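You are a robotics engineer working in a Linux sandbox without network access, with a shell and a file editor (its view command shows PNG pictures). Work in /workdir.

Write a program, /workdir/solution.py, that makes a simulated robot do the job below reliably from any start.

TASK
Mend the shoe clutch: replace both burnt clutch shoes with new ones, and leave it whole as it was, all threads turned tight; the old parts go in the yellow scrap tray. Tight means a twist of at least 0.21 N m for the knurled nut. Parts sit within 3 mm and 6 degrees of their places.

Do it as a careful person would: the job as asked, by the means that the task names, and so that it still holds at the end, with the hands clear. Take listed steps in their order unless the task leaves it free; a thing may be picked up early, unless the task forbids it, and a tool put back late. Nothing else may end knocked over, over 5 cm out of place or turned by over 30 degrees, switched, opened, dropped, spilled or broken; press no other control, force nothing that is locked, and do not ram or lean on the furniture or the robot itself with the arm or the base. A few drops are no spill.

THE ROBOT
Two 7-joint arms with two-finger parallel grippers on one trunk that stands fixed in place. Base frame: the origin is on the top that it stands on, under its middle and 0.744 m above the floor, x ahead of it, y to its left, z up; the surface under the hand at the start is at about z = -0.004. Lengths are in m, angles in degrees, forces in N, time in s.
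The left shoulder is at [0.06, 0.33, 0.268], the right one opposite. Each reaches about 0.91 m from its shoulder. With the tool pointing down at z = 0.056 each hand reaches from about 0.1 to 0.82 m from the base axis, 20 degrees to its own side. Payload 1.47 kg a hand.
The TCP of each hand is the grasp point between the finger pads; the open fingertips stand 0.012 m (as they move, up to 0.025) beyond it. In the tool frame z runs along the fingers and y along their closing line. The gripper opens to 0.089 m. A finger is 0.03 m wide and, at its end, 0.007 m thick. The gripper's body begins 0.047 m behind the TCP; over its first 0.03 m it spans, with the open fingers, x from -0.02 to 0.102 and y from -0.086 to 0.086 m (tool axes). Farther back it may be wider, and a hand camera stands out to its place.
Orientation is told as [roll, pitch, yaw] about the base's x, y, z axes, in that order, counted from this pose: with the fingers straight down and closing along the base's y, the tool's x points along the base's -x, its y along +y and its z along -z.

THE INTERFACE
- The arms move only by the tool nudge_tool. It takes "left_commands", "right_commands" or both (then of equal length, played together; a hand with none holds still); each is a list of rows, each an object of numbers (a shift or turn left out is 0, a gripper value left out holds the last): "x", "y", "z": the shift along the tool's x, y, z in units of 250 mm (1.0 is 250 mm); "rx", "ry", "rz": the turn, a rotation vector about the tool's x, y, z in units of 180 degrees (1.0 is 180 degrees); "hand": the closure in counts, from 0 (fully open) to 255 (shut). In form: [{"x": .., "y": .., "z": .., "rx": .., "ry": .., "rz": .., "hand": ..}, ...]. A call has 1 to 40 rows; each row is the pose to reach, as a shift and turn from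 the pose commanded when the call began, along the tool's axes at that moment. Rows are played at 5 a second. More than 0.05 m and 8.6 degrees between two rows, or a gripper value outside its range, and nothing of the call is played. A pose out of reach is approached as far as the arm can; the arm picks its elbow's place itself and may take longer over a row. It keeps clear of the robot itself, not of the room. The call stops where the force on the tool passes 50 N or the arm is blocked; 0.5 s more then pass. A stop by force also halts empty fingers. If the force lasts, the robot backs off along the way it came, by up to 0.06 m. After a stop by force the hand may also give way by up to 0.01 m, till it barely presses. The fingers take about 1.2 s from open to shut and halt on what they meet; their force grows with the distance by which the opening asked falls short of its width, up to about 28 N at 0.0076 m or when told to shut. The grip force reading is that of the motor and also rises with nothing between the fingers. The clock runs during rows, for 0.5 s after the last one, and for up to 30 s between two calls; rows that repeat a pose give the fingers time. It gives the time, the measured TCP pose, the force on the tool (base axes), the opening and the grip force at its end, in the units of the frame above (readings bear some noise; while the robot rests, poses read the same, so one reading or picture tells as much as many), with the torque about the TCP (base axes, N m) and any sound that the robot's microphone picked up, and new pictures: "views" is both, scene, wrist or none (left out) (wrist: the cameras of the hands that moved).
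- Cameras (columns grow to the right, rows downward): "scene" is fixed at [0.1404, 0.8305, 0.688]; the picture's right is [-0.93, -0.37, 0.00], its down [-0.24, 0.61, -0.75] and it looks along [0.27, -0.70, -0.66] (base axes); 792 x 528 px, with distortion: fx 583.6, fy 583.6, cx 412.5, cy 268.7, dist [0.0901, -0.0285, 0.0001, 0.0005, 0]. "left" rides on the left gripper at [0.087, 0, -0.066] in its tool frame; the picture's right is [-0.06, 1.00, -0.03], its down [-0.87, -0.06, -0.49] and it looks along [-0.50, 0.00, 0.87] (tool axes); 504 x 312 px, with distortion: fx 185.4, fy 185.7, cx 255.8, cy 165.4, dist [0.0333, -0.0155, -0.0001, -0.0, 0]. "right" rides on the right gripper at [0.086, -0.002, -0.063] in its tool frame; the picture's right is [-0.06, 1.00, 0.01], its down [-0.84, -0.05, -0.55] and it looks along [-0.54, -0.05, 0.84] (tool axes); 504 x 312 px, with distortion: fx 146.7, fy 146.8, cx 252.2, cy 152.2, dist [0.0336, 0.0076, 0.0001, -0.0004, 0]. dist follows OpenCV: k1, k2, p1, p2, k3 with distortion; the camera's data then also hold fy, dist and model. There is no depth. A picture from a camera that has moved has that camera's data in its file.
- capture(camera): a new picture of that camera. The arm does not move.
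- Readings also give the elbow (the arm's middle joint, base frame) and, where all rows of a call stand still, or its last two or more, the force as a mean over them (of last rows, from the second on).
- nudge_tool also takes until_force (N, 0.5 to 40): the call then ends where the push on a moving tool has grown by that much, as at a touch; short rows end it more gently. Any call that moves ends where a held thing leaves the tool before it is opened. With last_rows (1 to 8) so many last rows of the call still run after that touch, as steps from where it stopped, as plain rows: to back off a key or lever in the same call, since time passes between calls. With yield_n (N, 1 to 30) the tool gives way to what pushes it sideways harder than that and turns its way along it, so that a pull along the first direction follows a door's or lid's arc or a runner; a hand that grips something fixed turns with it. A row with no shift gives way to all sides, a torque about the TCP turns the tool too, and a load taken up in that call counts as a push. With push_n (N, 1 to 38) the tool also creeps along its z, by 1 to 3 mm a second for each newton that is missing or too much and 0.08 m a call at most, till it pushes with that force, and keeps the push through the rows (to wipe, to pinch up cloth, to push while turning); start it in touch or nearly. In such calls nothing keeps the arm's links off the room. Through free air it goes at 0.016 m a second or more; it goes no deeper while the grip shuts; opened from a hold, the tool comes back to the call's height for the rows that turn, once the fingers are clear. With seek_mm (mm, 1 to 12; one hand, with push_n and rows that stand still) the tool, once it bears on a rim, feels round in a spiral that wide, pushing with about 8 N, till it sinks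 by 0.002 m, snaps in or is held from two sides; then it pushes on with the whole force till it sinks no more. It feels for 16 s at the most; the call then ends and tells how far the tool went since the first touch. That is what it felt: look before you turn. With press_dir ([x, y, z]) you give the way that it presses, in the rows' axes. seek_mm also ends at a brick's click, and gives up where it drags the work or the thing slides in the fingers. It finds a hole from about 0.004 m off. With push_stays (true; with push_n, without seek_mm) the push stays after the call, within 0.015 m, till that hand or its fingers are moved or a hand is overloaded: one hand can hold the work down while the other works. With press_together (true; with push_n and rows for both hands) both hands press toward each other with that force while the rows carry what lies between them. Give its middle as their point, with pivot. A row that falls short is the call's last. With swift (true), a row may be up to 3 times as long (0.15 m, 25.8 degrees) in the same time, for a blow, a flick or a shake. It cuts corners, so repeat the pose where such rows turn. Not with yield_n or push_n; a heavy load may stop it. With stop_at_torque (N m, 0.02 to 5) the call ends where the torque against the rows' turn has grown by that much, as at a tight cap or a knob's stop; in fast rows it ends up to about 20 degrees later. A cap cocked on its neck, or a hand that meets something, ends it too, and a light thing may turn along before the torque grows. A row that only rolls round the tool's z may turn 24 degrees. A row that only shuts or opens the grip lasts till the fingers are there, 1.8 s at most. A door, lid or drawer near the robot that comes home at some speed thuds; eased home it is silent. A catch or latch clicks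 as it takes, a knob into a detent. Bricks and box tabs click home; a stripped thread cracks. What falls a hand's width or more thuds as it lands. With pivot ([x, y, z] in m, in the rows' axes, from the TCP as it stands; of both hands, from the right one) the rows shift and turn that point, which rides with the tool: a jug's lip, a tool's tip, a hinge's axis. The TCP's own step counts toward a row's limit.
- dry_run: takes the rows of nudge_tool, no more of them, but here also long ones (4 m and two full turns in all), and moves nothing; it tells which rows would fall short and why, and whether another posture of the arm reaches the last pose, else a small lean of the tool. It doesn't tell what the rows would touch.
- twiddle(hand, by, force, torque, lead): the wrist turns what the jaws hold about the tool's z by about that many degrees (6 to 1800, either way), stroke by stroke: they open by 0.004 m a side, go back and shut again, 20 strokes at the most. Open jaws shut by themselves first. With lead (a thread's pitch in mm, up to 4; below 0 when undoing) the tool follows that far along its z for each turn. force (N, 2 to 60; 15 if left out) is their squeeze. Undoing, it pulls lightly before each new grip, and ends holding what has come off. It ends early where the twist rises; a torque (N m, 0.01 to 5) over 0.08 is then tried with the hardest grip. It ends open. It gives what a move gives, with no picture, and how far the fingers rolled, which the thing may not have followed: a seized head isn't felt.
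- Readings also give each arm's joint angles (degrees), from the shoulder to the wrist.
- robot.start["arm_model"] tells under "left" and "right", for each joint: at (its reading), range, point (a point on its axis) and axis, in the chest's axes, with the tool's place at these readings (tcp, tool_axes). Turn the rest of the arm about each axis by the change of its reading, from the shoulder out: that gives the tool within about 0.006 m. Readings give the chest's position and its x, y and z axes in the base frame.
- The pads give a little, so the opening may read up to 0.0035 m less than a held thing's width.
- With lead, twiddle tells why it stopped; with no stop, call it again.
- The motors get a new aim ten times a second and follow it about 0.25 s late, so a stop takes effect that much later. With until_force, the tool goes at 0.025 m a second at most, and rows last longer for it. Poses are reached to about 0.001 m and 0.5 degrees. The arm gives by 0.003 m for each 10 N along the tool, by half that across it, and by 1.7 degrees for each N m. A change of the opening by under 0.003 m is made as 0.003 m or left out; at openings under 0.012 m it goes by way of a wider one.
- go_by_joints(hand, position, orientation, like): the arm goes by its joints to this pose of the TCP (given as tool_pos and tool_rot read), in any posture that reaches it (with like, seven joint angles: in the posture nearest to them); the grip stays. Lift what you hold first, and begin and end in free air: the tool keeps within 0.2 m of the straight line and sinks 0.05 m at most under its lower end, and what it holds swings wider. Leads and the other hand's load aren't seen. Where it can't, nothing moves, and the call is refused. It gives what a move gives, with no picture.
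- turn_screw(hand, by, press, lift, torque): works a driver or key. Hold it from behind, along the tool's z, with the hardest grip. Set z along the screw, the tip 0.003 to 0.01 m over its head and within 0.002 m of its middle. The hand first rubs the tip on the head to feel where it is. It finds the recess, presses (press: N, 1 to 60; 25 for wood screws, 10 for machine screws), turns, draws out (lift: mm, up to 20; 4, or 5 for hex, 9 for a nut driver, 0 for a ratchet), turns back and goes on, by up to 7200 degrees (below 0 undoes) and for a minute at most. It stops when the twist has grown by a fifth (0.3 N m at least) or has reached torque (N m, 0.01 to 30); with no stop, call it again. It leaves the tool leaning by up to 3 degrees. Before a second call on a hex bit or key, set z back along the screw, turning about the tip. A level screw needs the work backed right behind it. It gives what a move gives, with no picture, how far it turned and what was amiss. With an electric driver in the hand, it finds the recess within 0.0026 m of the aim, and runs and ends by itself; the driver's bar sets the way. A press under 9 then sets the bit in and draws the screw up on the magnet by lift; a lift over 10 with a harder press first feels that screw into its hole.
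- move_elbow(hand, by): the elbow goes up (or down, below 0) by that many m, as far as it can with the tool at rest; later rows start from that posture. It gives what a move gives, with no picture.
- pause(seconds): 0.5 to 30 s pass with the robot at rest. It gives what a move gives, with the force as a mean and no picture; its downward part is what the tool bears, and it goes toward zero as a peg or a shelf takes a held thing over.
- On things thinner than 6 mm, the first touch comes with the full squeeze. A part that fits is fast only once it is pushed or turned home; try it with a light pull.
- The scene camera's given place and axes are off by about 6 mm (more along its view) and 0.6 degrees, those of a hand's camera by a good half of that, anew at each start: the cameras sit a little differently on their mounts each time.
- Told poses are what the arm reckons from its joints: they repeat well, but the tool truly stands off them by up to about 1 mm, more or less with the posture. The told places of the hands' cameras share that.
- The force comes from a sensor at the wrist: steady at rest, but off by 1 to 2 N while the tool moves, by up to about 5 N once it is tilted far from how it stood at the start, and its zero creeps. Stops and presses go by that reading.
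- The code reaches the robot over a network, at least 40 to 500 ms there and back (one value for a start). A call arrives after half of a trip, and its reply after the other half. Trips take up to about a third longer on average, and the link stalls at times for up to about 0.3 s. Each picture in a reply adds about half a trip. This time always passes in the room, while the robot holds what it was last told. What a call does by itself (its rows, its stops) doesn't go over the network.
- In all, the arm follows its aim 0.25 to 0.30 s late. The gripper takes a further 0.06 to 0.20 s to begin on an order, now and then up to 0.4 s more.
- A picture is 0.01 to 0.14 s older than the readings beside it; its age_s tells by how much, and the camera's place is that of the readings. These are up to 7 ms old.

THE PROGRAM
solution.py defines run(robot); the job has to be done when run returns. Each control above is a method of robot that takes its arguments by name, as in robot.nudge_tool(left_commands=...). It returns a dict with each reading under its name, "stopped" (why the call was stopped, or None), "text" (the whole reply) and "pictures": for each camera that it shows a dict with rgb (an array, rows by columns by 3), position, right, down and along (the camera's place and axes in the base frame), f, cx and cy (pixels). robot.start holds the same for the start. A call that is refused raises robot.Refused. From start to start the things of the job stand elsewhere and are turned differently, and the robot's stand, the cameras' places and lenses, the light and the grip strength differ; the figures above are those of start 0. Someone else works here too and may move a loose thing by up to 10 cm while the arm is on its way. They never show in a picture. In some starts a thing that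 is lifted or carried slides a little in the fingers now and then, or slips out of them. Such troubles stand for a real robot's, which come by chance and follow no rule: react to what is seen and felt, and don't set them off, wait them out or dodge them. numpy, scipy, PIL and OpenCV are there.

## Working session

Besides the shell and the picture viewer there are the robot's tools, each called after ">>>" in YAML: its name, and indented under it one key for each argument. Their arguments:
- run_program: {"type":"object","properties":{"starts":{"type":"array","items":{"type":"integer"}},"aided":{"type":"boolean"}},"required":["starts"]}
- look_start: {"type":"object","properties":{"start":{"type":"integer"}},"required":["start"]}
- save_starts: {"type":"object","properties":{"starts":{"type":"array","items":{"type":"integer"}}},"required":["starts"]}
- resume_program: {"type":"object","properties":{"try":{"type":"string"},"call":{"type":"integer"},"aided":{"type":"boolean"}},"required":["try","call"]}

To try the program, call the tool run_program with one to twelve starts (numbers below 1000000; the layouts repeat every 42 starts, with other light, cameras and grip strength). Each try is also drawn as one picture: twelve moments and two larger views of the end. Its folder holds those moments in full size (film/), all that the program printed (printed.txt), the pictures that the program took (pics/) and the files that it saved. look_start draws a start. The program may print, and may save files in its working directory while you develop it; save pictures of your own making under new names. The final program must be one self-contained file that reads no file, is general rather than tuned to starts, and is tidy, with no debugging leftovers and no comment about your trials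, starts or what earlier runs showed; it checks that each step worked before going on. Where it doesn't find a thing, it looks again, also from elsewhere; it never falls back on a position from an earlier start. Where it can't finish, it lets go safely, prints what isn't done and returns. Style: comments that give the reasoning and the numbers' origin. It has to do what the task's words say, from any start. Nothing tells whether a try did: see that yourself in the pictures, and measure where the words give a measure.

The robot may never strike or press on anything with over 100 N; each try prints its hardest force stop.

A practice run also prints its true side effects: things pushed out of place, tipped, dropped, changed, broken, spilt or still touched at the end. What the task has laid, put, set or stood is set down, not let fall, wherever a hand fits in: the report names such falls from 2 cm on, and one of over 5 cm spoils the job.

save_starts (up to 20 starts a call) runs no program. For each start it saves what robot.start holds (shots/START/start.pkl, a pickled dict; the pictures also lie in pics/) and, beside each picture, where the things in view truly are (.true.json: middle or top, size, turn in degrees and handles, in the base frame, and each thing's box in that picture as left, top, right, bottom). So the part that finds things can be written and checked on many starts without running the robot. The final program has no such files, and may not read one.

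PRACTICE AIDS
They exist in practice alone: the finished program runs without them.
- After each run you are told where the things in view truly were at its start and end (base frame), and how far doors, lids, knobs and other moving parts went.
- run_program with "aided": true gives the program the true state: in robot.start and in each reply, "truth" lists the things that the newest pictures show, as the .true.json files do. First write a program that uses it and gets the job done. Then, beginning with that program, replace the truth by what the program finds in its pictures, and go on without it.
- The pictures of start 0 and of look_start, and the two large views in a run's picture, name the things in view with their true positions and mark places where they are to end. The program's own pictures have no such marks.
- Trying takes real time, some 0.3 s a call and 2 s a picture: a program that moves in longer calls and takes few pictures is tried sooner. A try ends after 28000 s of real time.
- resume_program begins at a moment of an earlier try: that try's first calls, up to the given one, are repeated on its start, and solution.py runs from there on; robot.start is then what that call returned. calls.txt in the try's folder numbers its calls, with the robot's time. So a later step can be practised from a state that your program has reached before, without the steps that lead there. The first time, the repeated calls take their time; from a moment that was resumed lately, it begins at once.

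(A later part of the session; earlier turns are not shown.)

```bash
cd /workdir && cat dev/src/50_handling.py
```

```text
# ----------------------------------------------------------------------------- handling

# A way to hold a part: the tool's pose in the part's frame, the width between the pads, the
# opening on the way to it, and what it costs against the best grip.
Grip = namedtuple("Grip", "tool width opening cost")
Hold = namedtuple("Hold", "cost arm grip pose postures")


def grip_across(width, tips, yaw, x=0.0, lean=0, cost=0, along=0):
    """The grip whose fingertips stand so high over the part's foot; leaning, their corners.

    along moves it round a shoe's ring by that angle.
    """
    tips += 15 * abs(np.sin(np.radians(lean)))
    tool = frame(SHOE_MIDDLE + x, 0, tips, yaw, lean) @ frame(z=fingertips(width)) @ DOWN
    return Grip(frame(-SHOE_MIDDLE, yaw=along) @ tool, width, min(width + 12, 86), cost)


# Nut, drum and plate are held round their bosses. On the hub a shoe can only be held by the
# outer corners of its ends, with the fingers a little outward so that they miss its neighbours;
# a small lean keeps the wrist off a shoulder that stands close by.
GRIPS = {shape: [grip_across(width, tips, yaw) for yaw in range(0, 360, 15)]
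         for shape, width, tips in ((NUT, 30, 2.3), (DRUM, 32, 35.9), (PLATE, 34, 5.2))}
GRIPS[NEW_SHOE] = GRIPS[BURNT_SHOE] = [
    grip_across(77, tips, yaw, x, lean * side, cost) for yaw, side in ((0, 1), (180, -1))
    for tips, x, lean, cost in ((4, 2.5, 0, 0), (3, 2.5, 7, 30), (4, 4, -7, 40),
                                (2.5, 1, 16, 70), (2.5, 0, 27, 100))]
# These will do to fetch a shoe out of a tight spot on the bench: by its ends or anywhere across
# its ring, leaning, or so shallow that the tips stay over the clutch's base.
FETCHING = [grip_across(width, tips, yaw + half, x, lean, 5 * tips + 2 * abs(lean) + abs(along), along)
            for width, yaw, x, along in ((77, 0, -2, 0), (33, 90, 2.6, 0), (33, 90, 2.6, 16),
                                         (33, 90, 2.6, -16))
            for half in (0, 180) for tips, leans in ((3, both_ways(24, 8)), (13, (-5, 0, 5)))
            for lean in leans]

TOUCH = 5        # a push that is surely one: the force reading is off by up to 2 N on the move
ON_EDGE = 1 / 3  # mm that a shoe's middle rises for each degree that it leans on its edge


class Handler(Bench):
    """Takes parts and sets them down, checking each step."""

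    def __init__(self, robot):
        super().__init__(robot)
        self.barred = []  # holds to which no free way was found

    def over(self, pose):
        """The pose from which a part is lowered: clear of the shaft, or of a parked drum."""
        height = SHAFT_TOP + 16 if self.at_clutch(pose) else 62
        return raised(pose, self.level + height - pose[2, 3])

    # Planning

    def hold(self, arm, grip, thing, pose):
        """How an arm can bring a thing to a pose or take it from there, or None."""
        if norm(pose[:3, 3] - arm.shoulder) > 900 or any(
                old.arm is arm and alike(old.pose @ old.grip.tool, pose @ grip.tool, 50, 60)
                for old in self.barred):
            return None
        near = [thing] + self.stack() * int(self.at_clutch(pose))
        near += [self.tray] * int(apart(pose, self.tray.pose) < 40)
        room = self.room(arm, grip.opening, (thing.shape, inv(grip.tool)), near)
        tools = [self.over(pose) @ grip.tool, pose @ grip.tool]
        choice = room.choose([(grip.cost + 6 * tilt(pose), tools)], arm.joints)
        return choice and Hold(choice.cost, arm, grip, pose, choice.postures)

    def holds(self, thing, poses, ways, enough=48):
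        """Holds of a thing at the first of these poses in these ways (arm, grip), best first."""
        holds = (self.hold(arm, grip, thing, pose) for pose in poses for arm, grip in ways)
        return sorted(itertools.islice(filter(None, holds), enough), key=lambda hold: hold.cost)

    def ways(self, grips):
        return list(itertools.product(self.arms, grips))

    def free_spots(self, thing):
        """Poses on the bare bench that leave room for the fingers round each shoe.

        The bench is crowded, so snug spots come first: they keep the wide ones for other parts.
        """
        grid = np.array([(x, y, 0) for x in both_ways(260, 20) for y in both_ways(260, 20)])
        spots, air = apply(self.base.pose, grid), np.inf
        for other in [*self.besides(thing), MAST, *(arm.column for arm in self.arms)]:
            wide = other.shape in (NEW_SHOE, BURNT_SHOE) or other is self.clutter
            for z in (5, 50, 110):
                air = np.minimum(air, other.distance(spots + [0, 0, z]) - (32 if wide else 12))
        air -= max(thing.shape.radius, 40)  # the open fingers need that much round the nut
        order = np.argsort(air + 0.1 * norm(grid, axis=1))
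        return [frame(*spots[i], yaw + 20 * (i % 3)) for i in order if air[i] > 0
                for yaw in range(0, 360, 60)]

    def plan(self, thing, targets):
        """The hold by which to take a thing so that the same hand can bring it to a target."""
        best, least = None, np.inf
        picks = self.holds(thing, [thing.pose], self.ways(GRIPS[thing.shape]))
        for count, pick in enumerate(picks):
            if pick.cost >= least or (best and count * len(targets) > 200):
                break
            puts = self.holds(thing, targets, [(pick.arm, pick.grip)])
            if puts and pick.cost + puts[0].cost < least:
                best, least = pick, pick.cost + puts[0].cost
        return best

    def plan_relay(self, thing, targets):
        """For a thing that no hand can bring all the way: a hold, and the spots to leave it at."""
        grips = GRIPS[thing.shape]
        onward = [(put.arm, put.grip) for put in self.holds(thing, targets, self.ways(grips))[:2]]
        if grips is GRIPS[NEW_SHOE] and not self.at_clutch(thing.pose):
            grips = FETCHING

        def spots():
            return [hold.pose for hold in self.holds(thing, self.free_spots(thing), onward, 500)]

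        handy = spots()
        for pick in self.holds(thing, [thing.pose], self.ways(grips)):
            if self.holds(thing, handy, [(pick.arm, pick.grip)]):
                return pick, spots
        raise Trouble(f"no hand has room to move the {thing.name}")

    # Taking

    def move(self, thing, targets):
        """Bring a thing to one of the poses that targets() lists, trying again where need be."""
        for _ in range(10):
            pick, goal = self.plan(thing, targets()), targets
            if not pick:
                pick, goal = self.plan_relay(thing, targets())
            if self.reach(pick, thing) and self.deliver(pick, thing, goal) and goal is targets:
                return
        raise Trouble(f"the {thing.name} could not be moved")

    def deliver(self, hold, thing, targets):
        """Take a gripped thing to a target, or else set it aside; tells whether it got there."""
        try:
            if self.lift(hold, thing) and self.put(hold, targets):
                return True
            if hold.arm.held:
                self.put(hold, lambda: self.free_spots(thing))
        except Slip as slip:
            print(f"Note: {slip}; looking for it.")
            self.let_go(hold)
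            thing.pose = frame(*thing.pose[:2, 3], self.level, heading(thing.pose))
            self.find_again(thing)
        if hold.arm.held:
            raise Trouble(f"there is no place for the {thing.name}")
        return False

    def reach(self, hold, thing):
        """Look at a thing from just over it and shut the jaws on it; tells whether they hold it."""
        arm, grip = hold.arm, hold.grip
        if abs(arm.gap - grip.opening) > 3:
            arm.jaws(grip.opening)
        if not self.travel(arm, hold.postures):
            self.barred.append(hold)
            return False
        shot = self.look(arm)
        if self.at_clutch(thing.pose):
            self.realign([shot])
        elif not self.track([shot], thing):
            self.find_again(thing)
            return False
        if self.take_stock(shot, thing) or not alike(hold.pose, thing.pose, 6, 8):
            return False
        tool = thing.pose @ grip.tool
        arm.glide(self.over(thing.pose) @ grip.tool)
        free_force = arm.force
        if not arm.feel(tool, TOUCH, slow=6) and arm.grip(grip.width):
            thing.pose = frame(*arm.give_way(free_force)) @ thing.pose
            return True
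        self.let_go(hold)
        return False

    def lift(self, hold, thing):
        """Draw a gripped thing straight up; what sits tight gets a firmer pull, step by step."""
        arm = hold.arm
        arm.carry(thing, inv(hold.grip.tool))
        top = self.over(thing.pose) @ hold.grip.tool
        for force in (12, 20, 32):
            if not arm.feel(top, force):
                return True
        self.let_go(hold)
        return False

    def let_go(self, hold):
        """Open the jaws and rise till they are clear."""
        arm = hold.arm
        arm.held = None
        arm.jaws(hold.grip.opening)
        part = arm.tool @ inv(hold.grip.tool)
        rise = self.over(part)[2, 3] - part[2, 3]
        if rise > 1:
            arm.feel(raised(arm.tool, rise), 2 * TOUCH)

    # Setting down

    def measure_in_hand(self, shot):
        """See how the held thing sits in the fingers now: it may have sunk, swung or turned."""
        arm, thing = shot.arm, shot.arm.held

        def place(values):
            return arm.tool @ change(values[:6]) @ arm.in_hand @ np.diag([1 + values[6]] * 3 + [1])

        others = self.besides(thing)
        views = [View(shot, thing.shape, place, others)]
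        shifts, turns = both_ways(4.5, 1.5), both_ways(8, 4) if thing.shape.period > 20 else [0]
        first = scan(views, shifts, [0], shifts, [0], both_ways(12, 3), turns, [0])
        # Edges seem up to 0.3 mm off. A seventh unknown, the size, keeps that from passing as depth.
        spread = GRIPPED + (0.3 / thing.shape.radius,)
        fits = [fit(views, spread, (2.5, 1.5, 1.5), guess) for guess in (0, first)]
        score, values = max(((evidence([shot], thing.shape, place(values), others), values)
                             for values in fits), key=lambda pair: pair[0])
        if score > SURE:
            arm.carry(thing, change(values[:6]) @ arm.in_hand)

    def bring(self, hold, targets):
        """Carry the held thing till it hangs true over the best target; tells that, or None."""
        arm, thing = hold.arm, hold.arm.held
        for _ in range(4):
            puts = self.holds(thing, targets(), [(arm, hold.grip)])
            if not puts:
                break
            if not self.travel(arm, puts[0].postures):
                self.barred.append(puts[0])
                continue
            target = puts[0].pose
            on_base = inv(self.base.pose) @ target
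            for _ in range(3):
                shot = self.look(arm)
                self.measure_in_hand(shot)
                if self.at_clutch(target):
                    self.realign([shot])
                    target = self.base.pose @ on_base
                elif self.take_stock(shot):
                    break
                settled = alike(thing.pose, self.over(target), 2, 2)
                arm.glide(self.over(target) @ inv(arm.in_hand))
                if settled:
                    return target
        return None

    def lower(self, arm, target):
        """Lower the held thing till it bears; tells whether that is at the target's height.

        On the clutch it meets the pins or the shaft in its last 30 mm, and where it is caught
        on one of them it stands at least 4 mm too high.
        """
        def sinks_home(slow=34, within=2.7):
            arm.feel(raised(arm.tool, target[2, 3] - arm.held.pose[2, 3] - 4), TOUCH, slow)
            return arm.held.pose[2, 3] - target[2, 3] < within

        free_force = arm.force
        if not self.at_clutch(target):
            return sinks_home(10, 5)
        height = np.inf
        for _ in range(5):
            if sinks_home():
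                return True
            if height - arm.tool[2, 3] > 1.5:  # a new rim: under a push its chamfer shows the way
                height = arm.tool[2, 3]
                arm.glide(raised(arm.tool, -3))
                arm.give_way(free_force)
            else:
                arm.seek()
        return sinks_home()

    def put(self, hold, targets):
        """Set the held thing down on a target; tells whether it is then seen to lie there."""
        arm, thing = hold.arm, hold.arm.held
        for _ in range(3):
            target = self.bring(hold, targets)
            if target is None:
                break
            if self.lower(arm, target):
                self.let_go(hold)
                thing.pose = raised(frame(*target[:3, 3], heading(target)), -ON_EDGE * tilt(target))
                if not self.track([self.look(arm)], thing):
                    self.find_again(thing)
                return alike(thing.pose, target, *((2.5, 4) if self.at_clutch(target) else (12, 25)))
            arm.feel(self.over(thing.pose) @ inv(arm.in_hand), 4 * TOUCH)
        return False
```

```bash
cd /workdir && cat dev/src/60_job.py; cat dev/rec.py
```

```text
# ---------------------------------------------------------------------------------- job

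TIGHT = 0.21  # N m, as asked


class Repair(Handler):
    """The steps of the job."""

    def __init__(self, robot):
        super().__init__(robot)
        self.plate = self.hub = None
        self.burnt = []
        self.seats = {}  # where each part that was taken off belongs, in the frame of the base

    def seat_of(self, thing):
        return self.base.pose @ self.seats[thing]

    def note_seat(self, thing):
        self.seats[thing] = inv(self.base.pose) @ thing.pose

    def look_closely(self, arms=None):
        """Two pictures of the clutch from nearby, from opposite sides."""
        first = self.look_at(self.base.pose, 150, arms)
        return [first, self.look_at(self.base.pose, 150, [first.arm], first)] if first else []

    def prepare(self):
        """Find everything, and make sure of the reach before anything is taken apart."""
        self.survey()
        shoe = self.spares[0]
        if not self.holds(shoe, self.tray_slots(shoe), self.ways(GRIPS[NEW_SHOE])):
            raise Trouble("the tray is out of reach")
        turner = self.plan_strokes(self.nut.pose, -1)[0].arm
        for arm in (self.other(turner), turner):
            self.shots += self.look_closely([arm])
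        self.measure_clutch()
        self.note_seat(self.nut)

    # The nut

    def plan_strokes(self, pose, way):
        """The hold from which the nut can be turned farthest that way, and that stroke.

        A stroke only rolls the last joint, so the arm stays put and the hand sweeps round.
        """
        plans, last = [], both_ways(150, 5)
        for arm in self.arms:
            for hold in self.holds(self.nut, [pose], [(arm, grip) for grip in GRIPS[NUT]])[:2]:
                rolls = (last - hold.postures[-1][6]) * arm.signs[6]
                tools = np.array([hold.grip.tool @ frame(yaw=roll) for roll in rolls])
                room = self.room(arm, hold.grip.opening, near=self.stack())
                free = np.min([room.around_hand(at @ tools) for at in (pose, self.over(pose))], (0, 1))
                for i, j in itertools.permutations(range(len(last)), 2):
                    stroke, air = way * (rolls[j] - rolls[i]), free[min(i, j):max(i, j) + 1].min()
                    if 30 < stroke < 176 and air > 3:
                        cost = hold.cost - stroke + 0.1 * abs(last[i] + last[j]) + 4 * max(12 - air, 0)
                        plans.append((cost, arm, hold.grip._replace(tool=tools[i]), way * stroke))
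        for _, arm, grip, stroke in sorted(plans, key=lambda plan: plan[0]):
            hold = self.hold(arm, grip, self.nut, pose)
            if hold:
                return hold, stroke
        raise Trouble("no hand has room to turn the nut")

    def grip_nut(self, way):
        for _ in range(3):
            hold, stroke = self.plan_strokes(self.nut.pose, way)
            if self.reach(hold, self.nut):
                return hold, stroke
        raise Trouble("the nut cannot be gripped")

    def regrip_nut(self, hold, turned, free_force):
        """Let go, roll back to the stroke's start, and grip the nut at its new height."""
        arm = hold.arm
        over_seat = self.nut.pose[2, 3] - self.seat_of(self.nut)[2, 3]
        self.nut.pose = raised(self.nut.pose, -min(PITCH * turned / 360, over_seat))
        arm.jaws(hold.grip.opening)
        arm.roll(-turned, (self.nut.pose @ hold.grip.tool - arm.tool)[2, 3])
        if not arm.grip(hold.grip.width):
            raise Trouble("the jaws have missed the nut")
        arm.give_way(free_force)

    def undo_nut(self):
        """Turn the nut back under a light pull, which lets off when the thread does."""
        hold, stroke = self.grip_nut(-1)
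        arm, free_force = hold.arm, hold.arm.force
        for _ in range(int(12 * 360 / -stroke)):  # the nut is only 10 pitches high
            arm.roll(stroke, 2 - PITCH * stroke / 360)  # 2 mm make a pull of 6 N
            if free_force[2] - arm.force[2] < 2.5 and not arm.feel(raised(arm.tool, 6), TOUCH):
                break
            self.regrip_nut(hold, stroke, free_force)
        else:
            raise Trouble("the nut does not come off")
        if not self.deliver(hold, self.nut, lambda: self.free_spots(self.nut)):
            self.move(self.nut, lambda: self.free_spots(self.nut))

    def run_nut_down(self, hold, stroke, free_force):
        """Turn the nut on under a light push till it stops; tells whether that is on its seat."""
        arm, left = hold.arm, THREAD / PITCH * 360
        for _ in range(int(2 * left / stroke)):
            before = heading(arm.tool)
            arm.roll(stroke, -1 - PITCH * stroke / 360, step=22 if left > stroke + 270 else 6,
                     stop_at_torque=0.1)
            stopped, turned = arm.stopped, wrap(before - heading(arm.tool) - 90) + 90
            left -= turned
            self.regrip_nut(hold, turned, free_force)
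            if stopped:
                return left < 540  # where the thread catches varies by up to a turn
        raise Trouble("the nut does not catch its thread")

    def do_up_nut(self):
        def thread_start():
            return [self.seat_of(self.nut) @ frame(z=THREAD, yaw=yaw) for yaw in range(0, 360, 30)]

        for _ in range(3):
            self.move(self.nut, thread_start)
            hold, stroke = self.grip_nut(1)
            arm, free_force, free_twist = hold.arm, hold.arm.force, hold.arm.twist
            if self.run_nut_down(hold, stroke, free_force):
                break
            self.let_go(hold)  # it has jammed on the way, so it is taken off and started anew
            self.undo_nut()
        else:
            raise Trouble("the nut jams on its thread")
        # The pads slip at 0.1 to 0.4 N m, by how they meet the knurl, so go on to a good bite.
        twist = 0
        for _ in range(20):
            arm.roll(3, 0)
            twist = max(twist, arm.twist - free_twist)
            if twist > 1.6 * TIGHT:
                break
        self.let_go(hold)
        if twist < TIGHT + 0.03:  # twice the reading's noise
            raise Trouble(f"the nut took only {twist:.2f} N m")
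        print(f"The nut took {twist:.2f} N m.")

    # The stack

    def park(self, thing):
        self.note_seat(thing)
        self.move(thing, lambda: self.free_spots(thing))

    def put_back(self, thing):
        self.move(thing, lambda: [self.seat_of(thing)])

    def find_plate(self):
        """The plate's three holes also tell how the hub's pins stand."""
        shots = self.look_closely()
        self.realign(shots)
        pose = sweep(shots, PLATE, raised(self.base.pose, PLATE_SEAT), self.things, [0], [0],
                     range(0, 120, 2))
        score, pose = rank(shots, PLATE, [pose], self.things)[0]
        if score < SURE:
            raise Trouble("the side plate is not to be seen")
        self.hub = self.add("hub", HUB, frame(*self.base.pose[:3, 3], heading(pose)))
        self.plate = self.add("side plate", PLATE, raised(self.hub.pose, PLATE_SEAT))

    def find_burnt_shoes(self):
        """The burnt shoes are the two that look much darker than the third."""
        shots = self.look_closely()
        poses = [self.hub.pose @ frame(*polar(SHOE_MIDDLE, slot, HUB_TOP), slot) for slot in SLOTS]
        top = np.vstack([arc(radius, 20, -25, 18, (-SHOE_MIDDLE, 0, 0)) for radius in (34, 42)])

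        def brightness(pose):
            colours = [shot.colour(apply(pose, top[:, :3]), self.things) for shot in shots]
            return np.mean([colour for colour in colours if colour is not None])

        poses.sort(key=brightness)
        if not brightness(poses[2]) - brightness(poses[1]) > 0.2:
            raise Trouble("there is no telling which shoes are burnt")
        self.burnt = [self.add("burnt shoe", BURNT_SHOE, pose) for pose in poses[:2]]
        self.add("good shoe", NEW_SHOE, poses[2])
        self.realign(shots)
        for shoe in self.burnt:
            self.note_seat(shoe)

    def tray_slots(self, shoe):
        """Two shoes lie side by side along the tray, where the open fingers clear its rim.

        Close to a shoulder the hand has to lean, so there a shoe is set down on its edge.
        """
        slots = [self.tray.pose @ frame(0, y, TRAY_FLOOR + ON_EDGE * abs(lean), yaw, lean)
                 for y in (24, -24) for yaw in (90, -90) for lean in (0, 8, -8)]
        return [slot for slot in slots
                if all(apart(slot, other.pose) > 36 for other in self.burnt if other is not shoe)]

    def scrap_burnt_shoes(self):
        for shoe in self.burnt:
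            self.move(shoe, functools.partial(self.tray_slots, shoe))

    def fit_new_shoes(self):
        def empty_seats():
            seats = [self.seat_of(old) for old in self.burnt]
            return [seat for seat in seats
                    if all(apart(seat, other.pose) > 20 for other in self.spares if other is not shoe)]

        for shoe in self.spares:
            self.move(shoe, empty_seats)

    def clear_hands(self):
        """Set down on the spot whatever is still held, and draw the hands up from the work."""
        for arm in self.arms:
            if arm.held:
                drop, arm.held = arm.held.pose[2, 3] - self.level + 4, None
                arm.feel(raised(arm.tool, -drop), TOUCH, slow=10)
            arm.jaws(arm.gap + 10)
            if arm.tool[2, 3] < self.level + 160:
                arm.feel(raised(arm.tool, self.level + 180 - arm.tool[2, 3]), 2 * TOUCH)

    def steps(self):
        return [("find the parts", self.prepare),
                ("undo the nut", self.undo_nut),
                ("take off the drum", lambda: self.park(self.drum)),
                ("find the side plate", self.find_plate),
                ("take off the side plate", lambda: self.park(self.plate)),
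                ("find the burnt shoes", self.find_burnt_shoes),
                ("lay the burnt shoes in the tray", self.scrap_burnt_shoes),
                ("fit the new shoes", self.fit_new_shoes),
                ("put back the side plate", lambda: self.put_back(self.plate)),
                ("put back the drum", lambda: self.put_back(self.drum)),
                ("tighten the nut", self.do_up_nut)]


def run(robot):
    repair = Repair(robot)
    steps = repair.steps()
    try:
        while steps:
            steps[0][1]()
            del steps[0]
        print("The clutch is mended.")
    except (Trouble, robot.Refused) as trouble:
        print(f"Stopped: {trouble}. Not done: {', '.join(name for name, _ in steps)}.")
    repair.clear_hands()


# ---- practice only: record every call for replay ----
import pickle as _pickle, time as _time, traceback as _tb
_NOTES = []
def note(*a):
    _NOTES.append('[%d] t=%s ' % (len(REC.log) - 1, REC.now) + ' '.join(np.array2string(x, precision=2, suppress_small=True, max_line_width=200) if isinstance(x, np.ndarray) else '%.2f' % x if isinstance(x, float) else str(x) for x in a))
class _Rec:
    def __init__(s, robot):
        s._r = robot; s.start = robot.start; s.Refused = robot.Refused; s.truth = {}; s.now = 0
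        s.log = [('start', {}, s._slim(robot.start))]
    def _slim(s, r):
        r = dict(r); s.now = r.get('time_s', s.now)
        r['pictures'] = {k: {a: b for a, b in p.items() if a != 'rgb'} for k, p in (r.get('pictures') or {}).items()}
        if r.get('truth'): s.truth = r['truth']
        return r
    def __getattr__(s, name):
        f = getattr(s._r, name)
        def call(**kw):
            try: r = f(**kw)
            except s.Refused as e:
                s.log.append((name, kw, str(e))); note('REFUSED', name, e); raise
            s.log.append((name, kw, s._slim(r)))
            odd = [l for l in r['text'].split('\n') if not l.startswith(('left_', 'right_', 'chest', 'time_s', 'taken', 'pictures')) and 'joints allow' not in l and 'by as much as was asked' not in l]
            if odd and name not in ('dry_run', 'capture'): note(name, ' | '.join(odd)[:260])
            return r
        return call
_run = run
def run(robot):
    global REC
    REC = _Rec(robot); t = _time.process_time()
    try: _run(REC)
    except Exception: note(_tb.format_exc()); print(_tb.format_exc()[-400:])
    finally:
        note('cpu %.0f s' % (_time.process_time() - t))
        _pickle.dump(REC.log, open('log.pkl', 'wb')); open('notes.txt', 'w').write('\n'.join(_NOTES) + '\n')
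def _spy(cls, name, tell):
    f = getattr(cls, name)
    def g(self, *a, **k):
        pre = tell(self, None, None, *a, **k); r = f(self, *a, **k); tell(self, pre, [r], *a, **k); return r
    setattr(cls, name, g)
def _t_realign(s, pre, r, shots):
    if r is None: return s.base.pose
    note('realign', shots[0].arm.side, (s.base.pose - pre)[:3, 3], heading(s.base.pose) - heading(pre), '->', s.base.pose[:3, 3])
def _t_inhand(s, pre, r, shot):
    a = shot.arm
    if r is None: return a.in_hand
    note('in hand', a.held.name, difference(np.eye(4), a.in_hand @ inv(pre)), 'ev', float(evidence([shot], a.held.shape, a.held.pose, s.besides(a.held))), 'gap', a.gap, *_truth_of(a.held))
def _t_track(s, pre, r, shots, thing, *a, **k):
    if r is None: return thing.pose
    note('track', thing.name, r[0], difference(pre, thing.pose)[[0, 1, 2, 5]], 'ev', float(evidence(shots, thing.shape, thing.pose, s.besides(thing))), *_truth_of(thing))
def _t_play(s, pre, r, rows, **k):
    if r is not None: note('  play', s.side, len(rows), np.asarray(rows[-1][0], float), rows[-1][1], k, '-> z', s.tool[2, 3], 'gap', s.gap, 'F', s.force, 'T', float(s.twist), 'j7', s.joints[6], 'STOP' if s.stopped else '')
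def _t_lower(s, pre, r, arm, target, *a, **k):
    if r is not None: note('lower', arm.held.name, r[0], difference(target, arm.held.pose), *_truth_of(arm.held))
def _t_reach(s, pre, r, hold, thing):
    note('REACH' if r is None else 'reached %s' % r[0], thing.name, hold.arm.side, 'cost', float(hold.cost), thing.pose[:3, 3])
def _t_bring(s, pre, r, hold, targets):
    if r is not None: note('BROUGHT', r[0][:3, 3], heading(r[0])) if r[0] is not None else note('NOT brought')
for _c, _n, _t in ((Bench, 'realign', _t_realign), (Handler, 'measure_in_hand', _t_inhand), (Bench, 'track', _t_track), (Arm, 'play', _t_play), (Handler, 'lower', _t_lower), (Handler, 'reach', _t_reach), (Handler, 'bring', _t_bring)): _spy(_c, _n, _t)
def _truth_of(thing):
    best = None
    for t in REC.truth or []:
        if 'centre' in t and thing.name.split()[-1] in t['name']:
            c = np.array(t['centre']) * 1000; d = norm(c[:2] - thing.pose[:2, 3])
            if best is None or d < best[0]: best = d, np.r_[c[:2] - thing.pose[:2, 3], t['foot_top_z'][0] * 1000 - thing.pose[2, 3]], wrap(t['yaw'] - heading(thing.pose), min(thing.shape.period, 30)), t['tilt']
    return best and ('| true-est', best[1], 'yaw %.1f tilt %.0f' % best[2:]) or ()
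```

```bash
cd /workdir && cat dev/kinsim.py dev/t.py dev/odd.py dev/n.sh dev/tr.py dev/ed.py dev/a4.py
```

```text
"""a robot without physics or pictures, for checking the planning"""
from off import *
LAY = pickle.load(open('/workdir/dev/lay.pkl','rb'))
class Kin:
    class Refused(Exception): pass
    def __init__(s, n):
        s.start = start_of(n); s.r = {k: v for k, v in s.start.items() if k != 'pictures'}; s.calls = 0; s.deg = 0
        s.arms = {k: Arm(s, k) for k in ('left', 'right')}
    def put(s, side, q):
        tool = s.arms[side].skeleton(q)[0]
        s.r[side+'_joint angles'] = q; s.r[side+'_tool_pos'] = tool[:3, 3]/1000
        s.r[side+'_tool_rot'] = Rotation.from_matrix((tool@DOWN)[:3, :3]).as_euler('xyz', degrees=True)
        s.arms[side].read(s.r); return dict(s.r)
    def go_by_joints(s, hand, position, orientation, like):
        s.calls += 1; s.deg += np.abs(np.array(like)-s.r[hand+'_joint angles']).max(); return s.put(hand, np.array(like))
    def nudge_tool(s, **kw):
        side = 'left' if 'left_commands' in kw else 'right'; c = kw[side+'_commands'][-1]; a = s.arms[side]
        if 'hand' in c: s.r[side+'_finger_gap'] = max(.0889*(1-c['hand']/255), getattr(s,'width',0)/1000*(c['hand']==255))
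        six = np.array([c[k] for k in ('x','y','z','rx','ry','rz')])*[250,250,250,180,180,180]
        q = a.postures(a.tool@change(six), np.arange(-175,175,.5)); want = a.joints.copy(); want[6] += six[5]*a.signs[6]
        return s.put(side, q[np.nan_to_num(norm(q-want,axis=1),nan=1e9).argmin()])
def setup(n, cls=Bench):
    k = Kin(n); b = cls(k); base, rel = LAY[n]; b.level = base[2,3]
    for a in b.arms: a.glide(raised(a.tool, max(HIGH - a.tool[2, 3], 15))); a.aside = a.joints
    b.base = b.add('base', BASE, base); b.drum = b.add('drum', DRUM, raised(base, DRUM_SEAT)); b.nut = b.add('nut', NUT, raised(base, NUT_SEAT))
    def rest():
        for nm, p, size in rel.values():
            if nm == 'leaflet': b.add(nm, LEAFLET, base@p)
            elif 'tray' in nm: b.tray = b.add('tray', TRAY, base@p)
            elif 'shoe' in nm: b.spares.append(b.add('new shoe', NEW_SHOE, base@p))
            else: b.add(nm, Shape([Solid(0, size[2]*1000+10, 10, half=(size[0]*500, size[1]*500))]), base@p)
        if n % 42 == 23: b.add('leaflet', LEAFLET, frame(390,102,b.level,-109))
    return k, b, rest
"""whole job on the kinematic stand-in"""
from kinsim import *
import time, traceback
S_=lambda arm: type('S',(),dict(hand=arm.hand(), arm=arm))
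class Sim(Repair):
    def look(s, arm): return S_(arm)
    def track(s,*a,**k): return True
    def take_stock(s,*a,**k): return False
    def realign(s,*a): pass
    def measure_in_hand(s,*a): pass
    def measure_clutch(s): pass
    def survey(s): pass
    def undo_nut(s):
        h,st=s.grip_nut(-1); s.o+='N%d '%st; s.undone=2300; s.lift(h,s.nut); s.put(h,lambda: s.free_spots(s.nut))
    def do_up_nut(s):
        s.move(s.nut,lambda:[s.seat_of(s.nut)@frame(z=8,yaw=y) for y in range(0,360,30)]); h,st=s.grip_nut(1); s.o+='N%d '%st
    def find_plate(s):
        s.look_closely(); s.hub=s.add('hub',HUB,s.base.pose@frame(yaw=30)); s.plate=s.add('side plate',PLATE,raised(s.hub.pose,PLATE_SEAT))
    def find_burnt_shoes(s):
        s.look_closely(); P=[s.hub.pose @ frame(*polar(SHOE_MIDDLE, slot, HUB_TOP), slot) for slot in SLOTS]
        s.burnt=[s.add('burnt shoe',BURNT_SHOE,p) for p in P[:2]]; s.add('good',NEW_SHOE,P[2]); [s.note_seat(x) for x in s.burnt]
    def reach(s,h,t):
        s.robot.width=h.grip.width; s.o+='%s%s%.0f'%(t.name[0],h.arm.side[0].upper(),h.cost); return super().reach(h,t)
    def lower(s,arm,target,*a):
        s.o+='>%s '%('C' if s.at_clutch(target) else 'T' if apart(target,s.tray.pose)<40 else 'p'); arm.glide(target@inv(arm.in_hand)); return True
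    def check_work(s): pass
for n in [int(a) for a in sys.argv[1:]]:
    t=time.time(); k,b,rest = setup(n,Sim); b.o=''
    b.add('wall', WALL, b.base.pose); [b.list_asides(a) for a in b.arms]; rest()
    try:
        for name,f in b.steps(): f()
    except Trouble as e: b.o+=' !!'+name+': '+str(e)
    print(n,b.o,'| %d calls %.0f deg %.0fs'%(k.calls,k.deg,time.time()-t),flush=True)
"""what was out of the ordinary in runs"""
import sys, re, glob, numpy as np
def vec(s): return np.array([float(x) for x in s.split()])
for d in sorted(set(x for a in sys.argv[1:] for x in glob.glob('/workdir/runs/'+a))):
    print('==', d.split('/')[-1])
    for l in open(d+'/notes.txt'):
        l = re.sub(r' +', ' ', l.strip()).replace('[ ', '[').replace(' ]', ']'); v = [vec(x) for x in re.findall(r'\[([-\d. e]+)\]', l)][1:]
        odd = False
        if ' in hand ' in l: odd = np.abs(v[0][:3]).max() > 1.6 or np.abs(v[0][3:]).max() > 2.6 or float(re.search(r'ev ([-\d.]+)', l)[1]) < .55 or (len(v) > 1 and np.abs(v[1][:2]).max() > 2.6)
        elif ' track ' in l: odd = 'True' in l and (np.abs(v[0][:2]).max() > 4 or abs(v[0][3]) > 4 or (len(v) > 1 and np.abs(v[1][:2]).max() > 4))
        elif ' realign ' in l: odd = np.abs(v[0]).max() > 1.5
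        elif ' lower ' in l: odd = 'False' in l or abs(v[0][2]) > 1.7
        elif ' play ' in l: odd = 'seek' in l or np.abs(v[1]).max() > 11
        elif 'reached' in l: odd = 'False' in l
        elif 'REACH' in l or 'BROUGHT' in l or 'torque grew' in l: pass
        else: odd = True
        if odd: print('  ', l[:190])
#!/bin/bash
# usage: dev/n.sh RUN FROM TO  : notes of these calls
awk -F'[][]' -v a=$2 -v b=$3 '$2>=a && $2<=b' /workdir/runs/$1/notes.txt | sed 's/  */ /g; s/\[ /[/g; s/ \]/]/g' | cut -c1-${4:-200}
"""usage: tr.py RUN NAME FROM TO : the true places of a thing over these calls"""
import pickle,sys
L=pickle.load(open(f'/workdir/runs/{sys.argv[1]}/log.pkl','rb')); last=None
for i in range(int(sys.argv[3]),min(int(sys.argv[4])+1,len(L))):
    r=L[i][2]
    if isinstance(r,dict):
        s=[(t['centre'],t['foot_top_z'],t['yaw'],t['tilt']) for t in r.get('truth') or [] if sys.argv[2] in t['name'] and 'centre' in t]
        if s!=last: print(i,L[i][0],r.get('time_s'),s,[l for l in r['text'].split('\n') if 'sound' in l or 'heard' in l])
        last=s
def sub(path, old, new):
    path = '/workdir/dev/src/' + path if not path.startswith(('/', '.')) else path
    s = open(path).read()
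    assert s.count(old) == 1, (path, s.count(old), old)
    open(path, 'w').write(s.replace(old, new))
def between(path, a, b, new):
    path = '/workdir/dev/src/' + path if not path.startswith(('/', '.')) else path
    s = open(path).read()
    i = s.index(a); j = s.index(b, i) if b else len(s)
    open(path, 'w').write(s[:i] + new + s[j:])
from off import *
for d in sys.argv[1:]:
    L=pickle.load(open('/workdir/runs/'+d+'/log.pkl','rb')); F=Fake(L[0][2]); arms={s:Arm(F,s) for s in ('left','right')}; show=0
    for i,(n,kw,r) in enumerate(L[1:],1):
        if n=='go_by_joints' and (isinstance(r,str) or show):
            a=arms[kw['hand']]; o=arms['left' if a.side=='right' else 'right']; q=np.array(kw['like'])
            B=o.limbs(o.joints); air=[(B.distance(a.limbs(j).shape.centres)-a.limbs(j).shape.radii).min() for j in np.linspace(a.joints,q,12)]
            R=Room(a,[o.column],-5,a.gap); J=np.linspace(a.joints,q,12); h=R.around_hand(a.skeleton(J)[0]); m=R.around_arm(J)
            print(d[-3:],i,a.side[0],'REF' if isinstance(r,str) else 'ok ',a.joints.round().astype(int),q.round().astype(int),np.round(np.array(kw['position'])*1000).astype(int),'air %d %d %d'%(air[0],min(air),air[-1]),'own %d %d'%(h[1].min(),m[1].min()))
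            show=isinstance(r,str)
        if isinstance(r,dict) and n!='capture':
            for x in arms.values(): x.read(r)
```

```bash
cd /workdir && cat dev/off.py; cat dev/t_all.txt | cut -c1-220 | head -60; nproc; free -g
```

```text
"""offline helpers: load the source parts, logs and pictures"""
import glob, json, pickle, os, sys, cv2, numpy as np
np.set_printoptions(precision=2, suppress=True, linewidth=170)
for _p in sorted(glob.glob('/workdir/dev/src/*.py')): exec(compile(open(_p).read(), _p, 'exec'))
def T(t): return frame(t['centre'][0]*1000, t['centre'][1]*1000, t['foot_top_z'][0]*1000, t['yaw'])
class Fake:
    class Refused(Exception): pass
    def __init__(s, start): s.start = start
def start_of(n): return pickle.load(open(f'/workdir/shots/{n}/start.pkl', 'rb'))
def truth_of(n):
    out = {}
    for f in glob.glob(f'/workdir/shots/{n}/pics/*.true.json'):
        j = json.load(open(f)); j = j if isinstance(j, list) else j.get('things', j)
        for t in j:
            if 'centre' in t: out[(t['name'], round(t['centre'][0], 2), round(t['centre'][1], 2))] = t
    return list(out.values())
def load_run(d):
    """log with the pictures put back"""
    L = pickle.load(open(f'{d}/log.pkl', 'rb'))
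    files = {c: sorted(glob.glob(f'{d}/pics/*_{c}.png'), key=lambda f: int(os.path.basename(f).split('_')[0])) for c in ('left', 'right', 'scene')}
    for name, kw, r in L:
        if isinstance(r, dict):
            for c, p in r['pictures'].items():
                f = files[c].pop(0); p['rgb'] = cv2.imread(f)[..., ::-1].copy(); p['file'] = f
    return L
def draw(shot, items, scale=2, box=None, hide=True):
    im = cv2.resize(np.ascontiguousarray(np.asarray(shot.data['rgb'])[..., ::-1]), None, fx=scale, fy=scale, interpolation=cv2.INTER_CUBIC)
    for shape, pose, col, *o in items:
        e = shot.edges(shape, pose, o[0] if o else [])[0] if hide else shape.edges
        for u, v in shot.project(apply(pose, e[:, :3])):
            if abs(u) < 3000 and abs(v) < 3000: cv2.circle(im, (int(((u+.5)*scale-.5)*16), int(((v+.5)*scale-.5)*16)), 12, col, -1, cv2.LINE_AA, 4)
    if box is not None:
        x0, y0, x1, y1 = [int(b*scale) for b in box]
        im = cv2.warpAffine(im, np.float32([[1, 0, -x0], [0, 1, -y0]]), (x1-x0, y1-y0))
    return im
def sheet(ims, cols, out='/workdir/dev/s1.png', labels=None):
    h = max(i.shape[0] for i in ims); w = max(i.shape[1] for i in ims); rows = -(-len(ims)//cols)
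    S = np.zeros((rows*h, cols*w, 3), np.uint8)
    for k, i in enumerate(ims):
        S[k//cols*h:k//cols*h+i.shape[0], k % cols*w:k % cols*w+i.shape[1]] = i
        if labels: cv2.putText(S, str(labels[k]), (k % cols*w+3, k//cols*h+14), 0, 0.5, (0, 255, 255), 1)
    cv2.imwrite(out, S)
def ray(shot, u, v):
    d = shot.data; K = np.array([[d['f'], 0, d['cx']], [0, d.get('fy', d['f']), d['cy']], [0, 0, 1.]])
    x, y = cv2.undistortPoints(np.array([[[u, v]]], float), K, np.array(d.get('dist', np.zeros(5)), float))[0, 0]
    return shot.camera[:3, 3], unit(shot.camera[:3, :3] @ [x, y, 1])
def ground(shot, u, v, z):
    o, r = ray(shot, u, v); return o + r*(z-o[2])/r[2]
def run_shots(d):
    """arms, [(call index, camera name, Shot)], truths of a recorded run"""
    L = load_run(d); F = Fake(L[0][2]); arms = {s: Arm(F, s) for s in ('left', 'right')}
    out, tr = [], {}
    for i, (n, kw, r) in enumerate(L):
        if not isinstance(r, dict): continue
        for a in arms.values():
            if a.side+'_tool_pos' in r: a.read(r)
        for c, p in r['pictures'].items():
            parts = [MAST] + [x for a in arms.values() for x in (a.column, a.limbs(a.joints, a.side != c), a.hand())]
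            out.append((i, c, Shot(p, parts, arms.get(c))))
        for t in r.get('truth') or []:
            if 'centre' in t: tr[(t['name'], round(t['centre'][0], 2), round(t['centre'][1], 2))] = t
    return arms, out, list(tr.values())
class Replay:
    """gives the recorded replies in turn, whatever is asked"""
    class Refused(Exception): pass
    class End(Exception): pass
    def __init__(s, d): s.L = load_run(d if d.startswith('/') else '/workdir/runs/'+d); s.start = s.L[0][2]; s.i = 0
    def truths(s):
        tr = {}
        for _, _, r in s.L:
            for t in (isinstance(r, dict) and r.get('truth') or []):
                if 'centre' in t: tr[(t['name'], round(t['centre'][0], 2), round(t['centre'][1], 2))] = t
        return list(tr.values())
    def __getattr__(s, name):
        def call(**kw):
            s.i += 1
            if s.i >= len(s.L) or s.L[s.i][0] != name: raise s.End(f'{s.i} {name}')
            if isinstance(s.L[s.i][2], str): raise s.Refused(s.L[s.i][2])
            return s.L[s.i][2]
        return call
0 nR11N-175 >p dR10>p sR29>p bL46>T bL26>T nL21>C nR45>C sR4>C dR9>C nR13>C nR15N175  | 43 calls 2619 deg 5s
1 nR28N-175 >p dR8>p sR30>p bL24>T bL22>T nL19>C nL39>C sR6>C dR9>C nR9>C nR12N175  | 44 calls 3182 deg 5s
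2 nR11N-175 >p dR9>p sR31>p bL33>T bL47>T nR21>C nR50>C sR6>C dR10>C nR15>C nR3N175  | 52 calls 3153 deg 7s
3 nR28N-175 >p dR9>p sR29>p bL60>T bL51>T nR18>C nR49>C sR7>C dR12>C nR6>C nR11N175  | 52 calls 3611 deg 9s
4 nR4N-175 >p dR10>p sR30>p bL76>T bL218>T nR29>C nL196>C sR4>C dR10>C nR12>C nR26N175  | 61 calls 3812 deg 10s
5 nR11N-175 >p dR10>p sR30>p bL26>T bL27>T nR32>C nL22>C sL7>C dL10>C nL12>C nL25N175  | 43 calls 2768 deg 17s
6 nR11N-175 >p dR9>p sR30>p bL29>T bL81>T nR25>C nR23>C sR8>C dR11>C nR5>C nR13N175  | 53 calls 3425 deg 20s
7 nR28N-175 >p dR9>p sR29>p bL39>T bL21>T nR22>C nL23>C sR6>C dR8>C nR6>C nR14N175  | 53 calls 2962 deg 7s
8 nR28N-175 >p dR10>p sR31>p bL42>T bL24>T nR157>C  !!fit the new shoes: no hand has room to move the new shoe | 33 calls 2307 deg 7s
9 nR11N-175 >p dR9>p sR28>p bL18>T bL65>T nR18>C nR53>C sR6>C dR11>C nR10>C nR20N175  | 43 calls 2860 deg 6s
10 nR26N-175 >p dR11>p sR29>p bL61>T bL60>T nR18>C nL20>C sR7>C dR13>C nR17>C nR4N175  | 61 calls 3514 deg 45s
11 nR10N-175 >p dR10>p sR31>p bL20>T bL21>T nR21>C nL70>C sL4>C dR11>C nR13>C nR23N175  | 46 calls 2795 deg 9s
12 nR7N-175 >p dR9>p sR29>p bL60>T bL156>T nR20>C nR36>C sR3>C dR13>C nR7>C nR40N175  | 49 calls 2917 deg 9s
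13 nR29N-175 >p dR9>p sR29>p bR19>T bR26>T nR17>C nL76>p nL22>C sL7>C dR23>C nR6>C nR14N175  | 51 calls 3225 deg 13s
14 nR27N-175 >p dR11>p sR31>p bL24>T bL41>T nR24>C nR22>C sR4>C dR13>C nR7>C nR17N175  | 47 calls 3159 deg 5s
15 nR27N-175 >p dR8>p sR29>p bL18>T bL29>T nR21>C nR32>C sR3>C dR12>C nR6>C nR16N175  | 50 calls 2972 deg 5s
16 nL8N-175 >p dR10dR11dL14>p sR34sL36>p bL15>T bL34>T nL22>C nR21>p nR31>p nL167>C sL5>C dL10>C nL7>C nL17N175  | 45 calls 2554 deg 16s
17 nR7N-175 >p dR10>p sR28>p bL67>T bL140>T nR19>C nR62>p nR21>C sR3>C dR13>C nR7>C nR30N175  | 65 calls 3032 deg 30s
18 nR28N-175 >p dR8>p sR31>p bL19>T bL78>T nR24>C nL25>C sR6>C dR11>C nR11>C nR20N175  | 52 calls 3351 deg 7s
19 nR28N-175 >p dR10>p sR30>p bL18>T bL23>T nR19>C nR22>C sR6>C dR11>C nR8>C nR9N175  | 52 calls 2873 deg 5s
20 nR28N-175 >p dR9>p sR28>p bL19>T bL23>T nR34>C nR18>C sR3>C dR9>C nR7>C nR18N175  | 47 calls 2590 deg 4s
21 nR11N-175 >p dR11>p sR31>p bL19>T bL26>T nR26>C nR19>C sR6>C dR10>C nR5>C nR11N175  | 45 calls 2449 deg 5s
22 nL7N-175 >p dL9>p sR28>p bL24>T bL25>T nL80>p nL15>C nR28 !!fit the new shoes: there is no place for the new shoe | 33 calls 1968 deg 23s
23 nR11N-175 >p dR11>p sR30>p bL129>T bL126>T nL165>C nR78>C sR6>C dR30>C nR7>C nR19N175  | 50 calls 3302 deg 10s
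24 nR28N-175 >p dR9>p sR29>p bL31>T bL25>T nL51>p nL21>C nR22>C sR5>C dR10>C nR5>C nR7N175  | 50 calls 3186 deg 9s
25 nR11N-175 >p dR10>p sR30>p bL30>T bL19>T nR90>p nR21>C nL17>C sR7>C dR10>C nR6>C nR18N175  | 56 calls 3064 deg 12s
26 nR8N-175 >p dR10>p sR30>p bL28>T bL82>T nR56>C nR77>p nR21>C sR6>C dR11>C nR6>C nR8N175  | 45 calls 2775 deg 12s
27 nR8N-175 >p dR8>p sR29>p bL103>T bL147>T nR18>C nR28>C sR7>C dR10>C nR6>C nR7N175  | 59 calls 3471 deg 12s
28 nR28N-175 >p dR10>p sR29>p bL28>T bL20>T nR18>C nR67>C sR6>C dR12>C nR8>C nR18N175  | 52 calls 3127 deg 8s
29 nR27N-175 >p dR8>p sR29>p bL20>T bL19>T nR28>C nL22>C sL6>C dL9>C nR8>C nR16N175  | 46 calls 2962 deg 6s
30 nR11N-175 >p dR10>p sR30>p bL20>T bL22>T nR60>C nL109nR127>p nL32>C sL3>C dL9>C nR8>C nR12N175  | 53 calls 3182 deg 36s
31 nR6N-175 >p dR8>p sR29>p bL65>T bL157>T nR18>C nR38>C sR45>C dR9>C nR6>C nR9N175  | 63 calls 3818 deg 16s
32 nR28N-175 >p dR10>p sR30>p bL20>T bL97>T nR61>C sR4>C dR8>C nR20>C nR21N175  | 45 calls 2762 deg 5s
33 nR9N-175 >p dR21dR28>p sR36>p bL124>T bL195>T nR28>C nL126>C sR9>C dR10>C nR9>C nR30N175  | 79 calls 4719 deg 43s
34 nR28N-175 >p dR9>p sR31>p bL27>T bL34>T nR42>C nR43>C sR4>C dR12>C nR5>C nR12N175  | 49 calls 3351 deg 6s
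35 nR9N-175 >p dR9>p sR29>p bL95>T bL131>T nL65>C nR24>C sR7>C dR11>C nR7>C nR24N175  | 53 calls 2994 deg 6s
36 nR11N-175 >p dR9>p sR31>p bL28>T bL78>T nR19>C nR32>C sR7>C dR9>C nR8>C nR23N175  | 49 calls 2842 deg 6s
37 nR7N-175 >p dR9>p sR30>p bL80>T bL145>T nR19>C nR23>C sR5>C dR11>C nR7>C nR11N175  | 63 calls 3328 deg 15s
38 nR30N-175 >p dR9>p sR30>p bL18>T bL23>T nR20>C nL19>C sL14>C dR12>C nR9>C nR8N175  | 44 calls 2773 deg 6s
39 nR28N-175 >p dR9>p sR28>p bL32>T bL23>T nR87>p nR20>C nR26>C sR5>C dR12>C nR6>C nR19N175  | 50 calls 3401 deg 11s
40 nR11N-175 >p dR8>p sR29>p bL27>T bL49>T nR19>C nR97>C sR10>C dR11>C nR6>C nR10N175  | 54 calls 3182 deg 7s
41 nR28N-175 >p dR8>p sR31>p bL19>T bL48>T nL26>C nR26>C sR5>C dR11>C nR13>C nR22N175  | 51 calls 3001 deg 6s
2
               total        used        free      shared  buff/cache   available
Mem:               3           0           3           0           0           3
Swap:              0           0           0
```

```bash
cd /workdir && grep -H "slipped" runs/02[2-5]_*/printed.txt | cut -c1-200; grep -H "left the tool\|thud\|sound" runs/02[2-5]_*/notes.txt | cut -c1-260
```

```text
runs/024_start0/printed.txt:Note: the burnt shoe slipped out of the fingers; looking for it.
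runs/024_start6/printed.txt:Note: the side plate slipped out of the fingers; looking for it.
runs/025_start10/printed.txt:Note: the drum slipped out of the fingers; looking for it.
runs/025_start15/printed.txt:Note: the nut slipped out of the fingers; looking for it.
runs/025_start17/printed.txt:Note: the burnt shoe slipped out of the fingers; looking for it.
runs/025_start9/printed.txt:Note: the side plate slipped out of the fingers; looking for it.
runs/024_start0/notes.txt:[134] t=321.7 nudge_tool stopped in row 16 (left hand): the held thing left the tool; the commanded pose is now the measured one
runs/024_start6/notes.txt:[195] t=448.6 go_by_joints stopped (right hand): the held thing left the tool; the commanded pose is now the measured one
runs/025_start10/notes.txt:[120] t=256.8 nudge_tool stopped in row 12 (right hand): the held thing left the tool; the commanded pose is now the measured one
runs/025_start15/notes.txt:[241] t=594.8 go_by_joints heard: thud | stopped (right hand): the held thing left the tool; the commanded pose is now the measured one
runs/025_start17/notes.txt:[139] t=311.9 nudge_tool stopped in row 13 (left hand): the held thing left the tool; the commanded pose is now the measured one
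runs/025_start9/notes.txt:[241] t=495.1 nudge_tool stopped in row 13 (right hand): the held thing left the tool; the commanded pose is now the measured one
```

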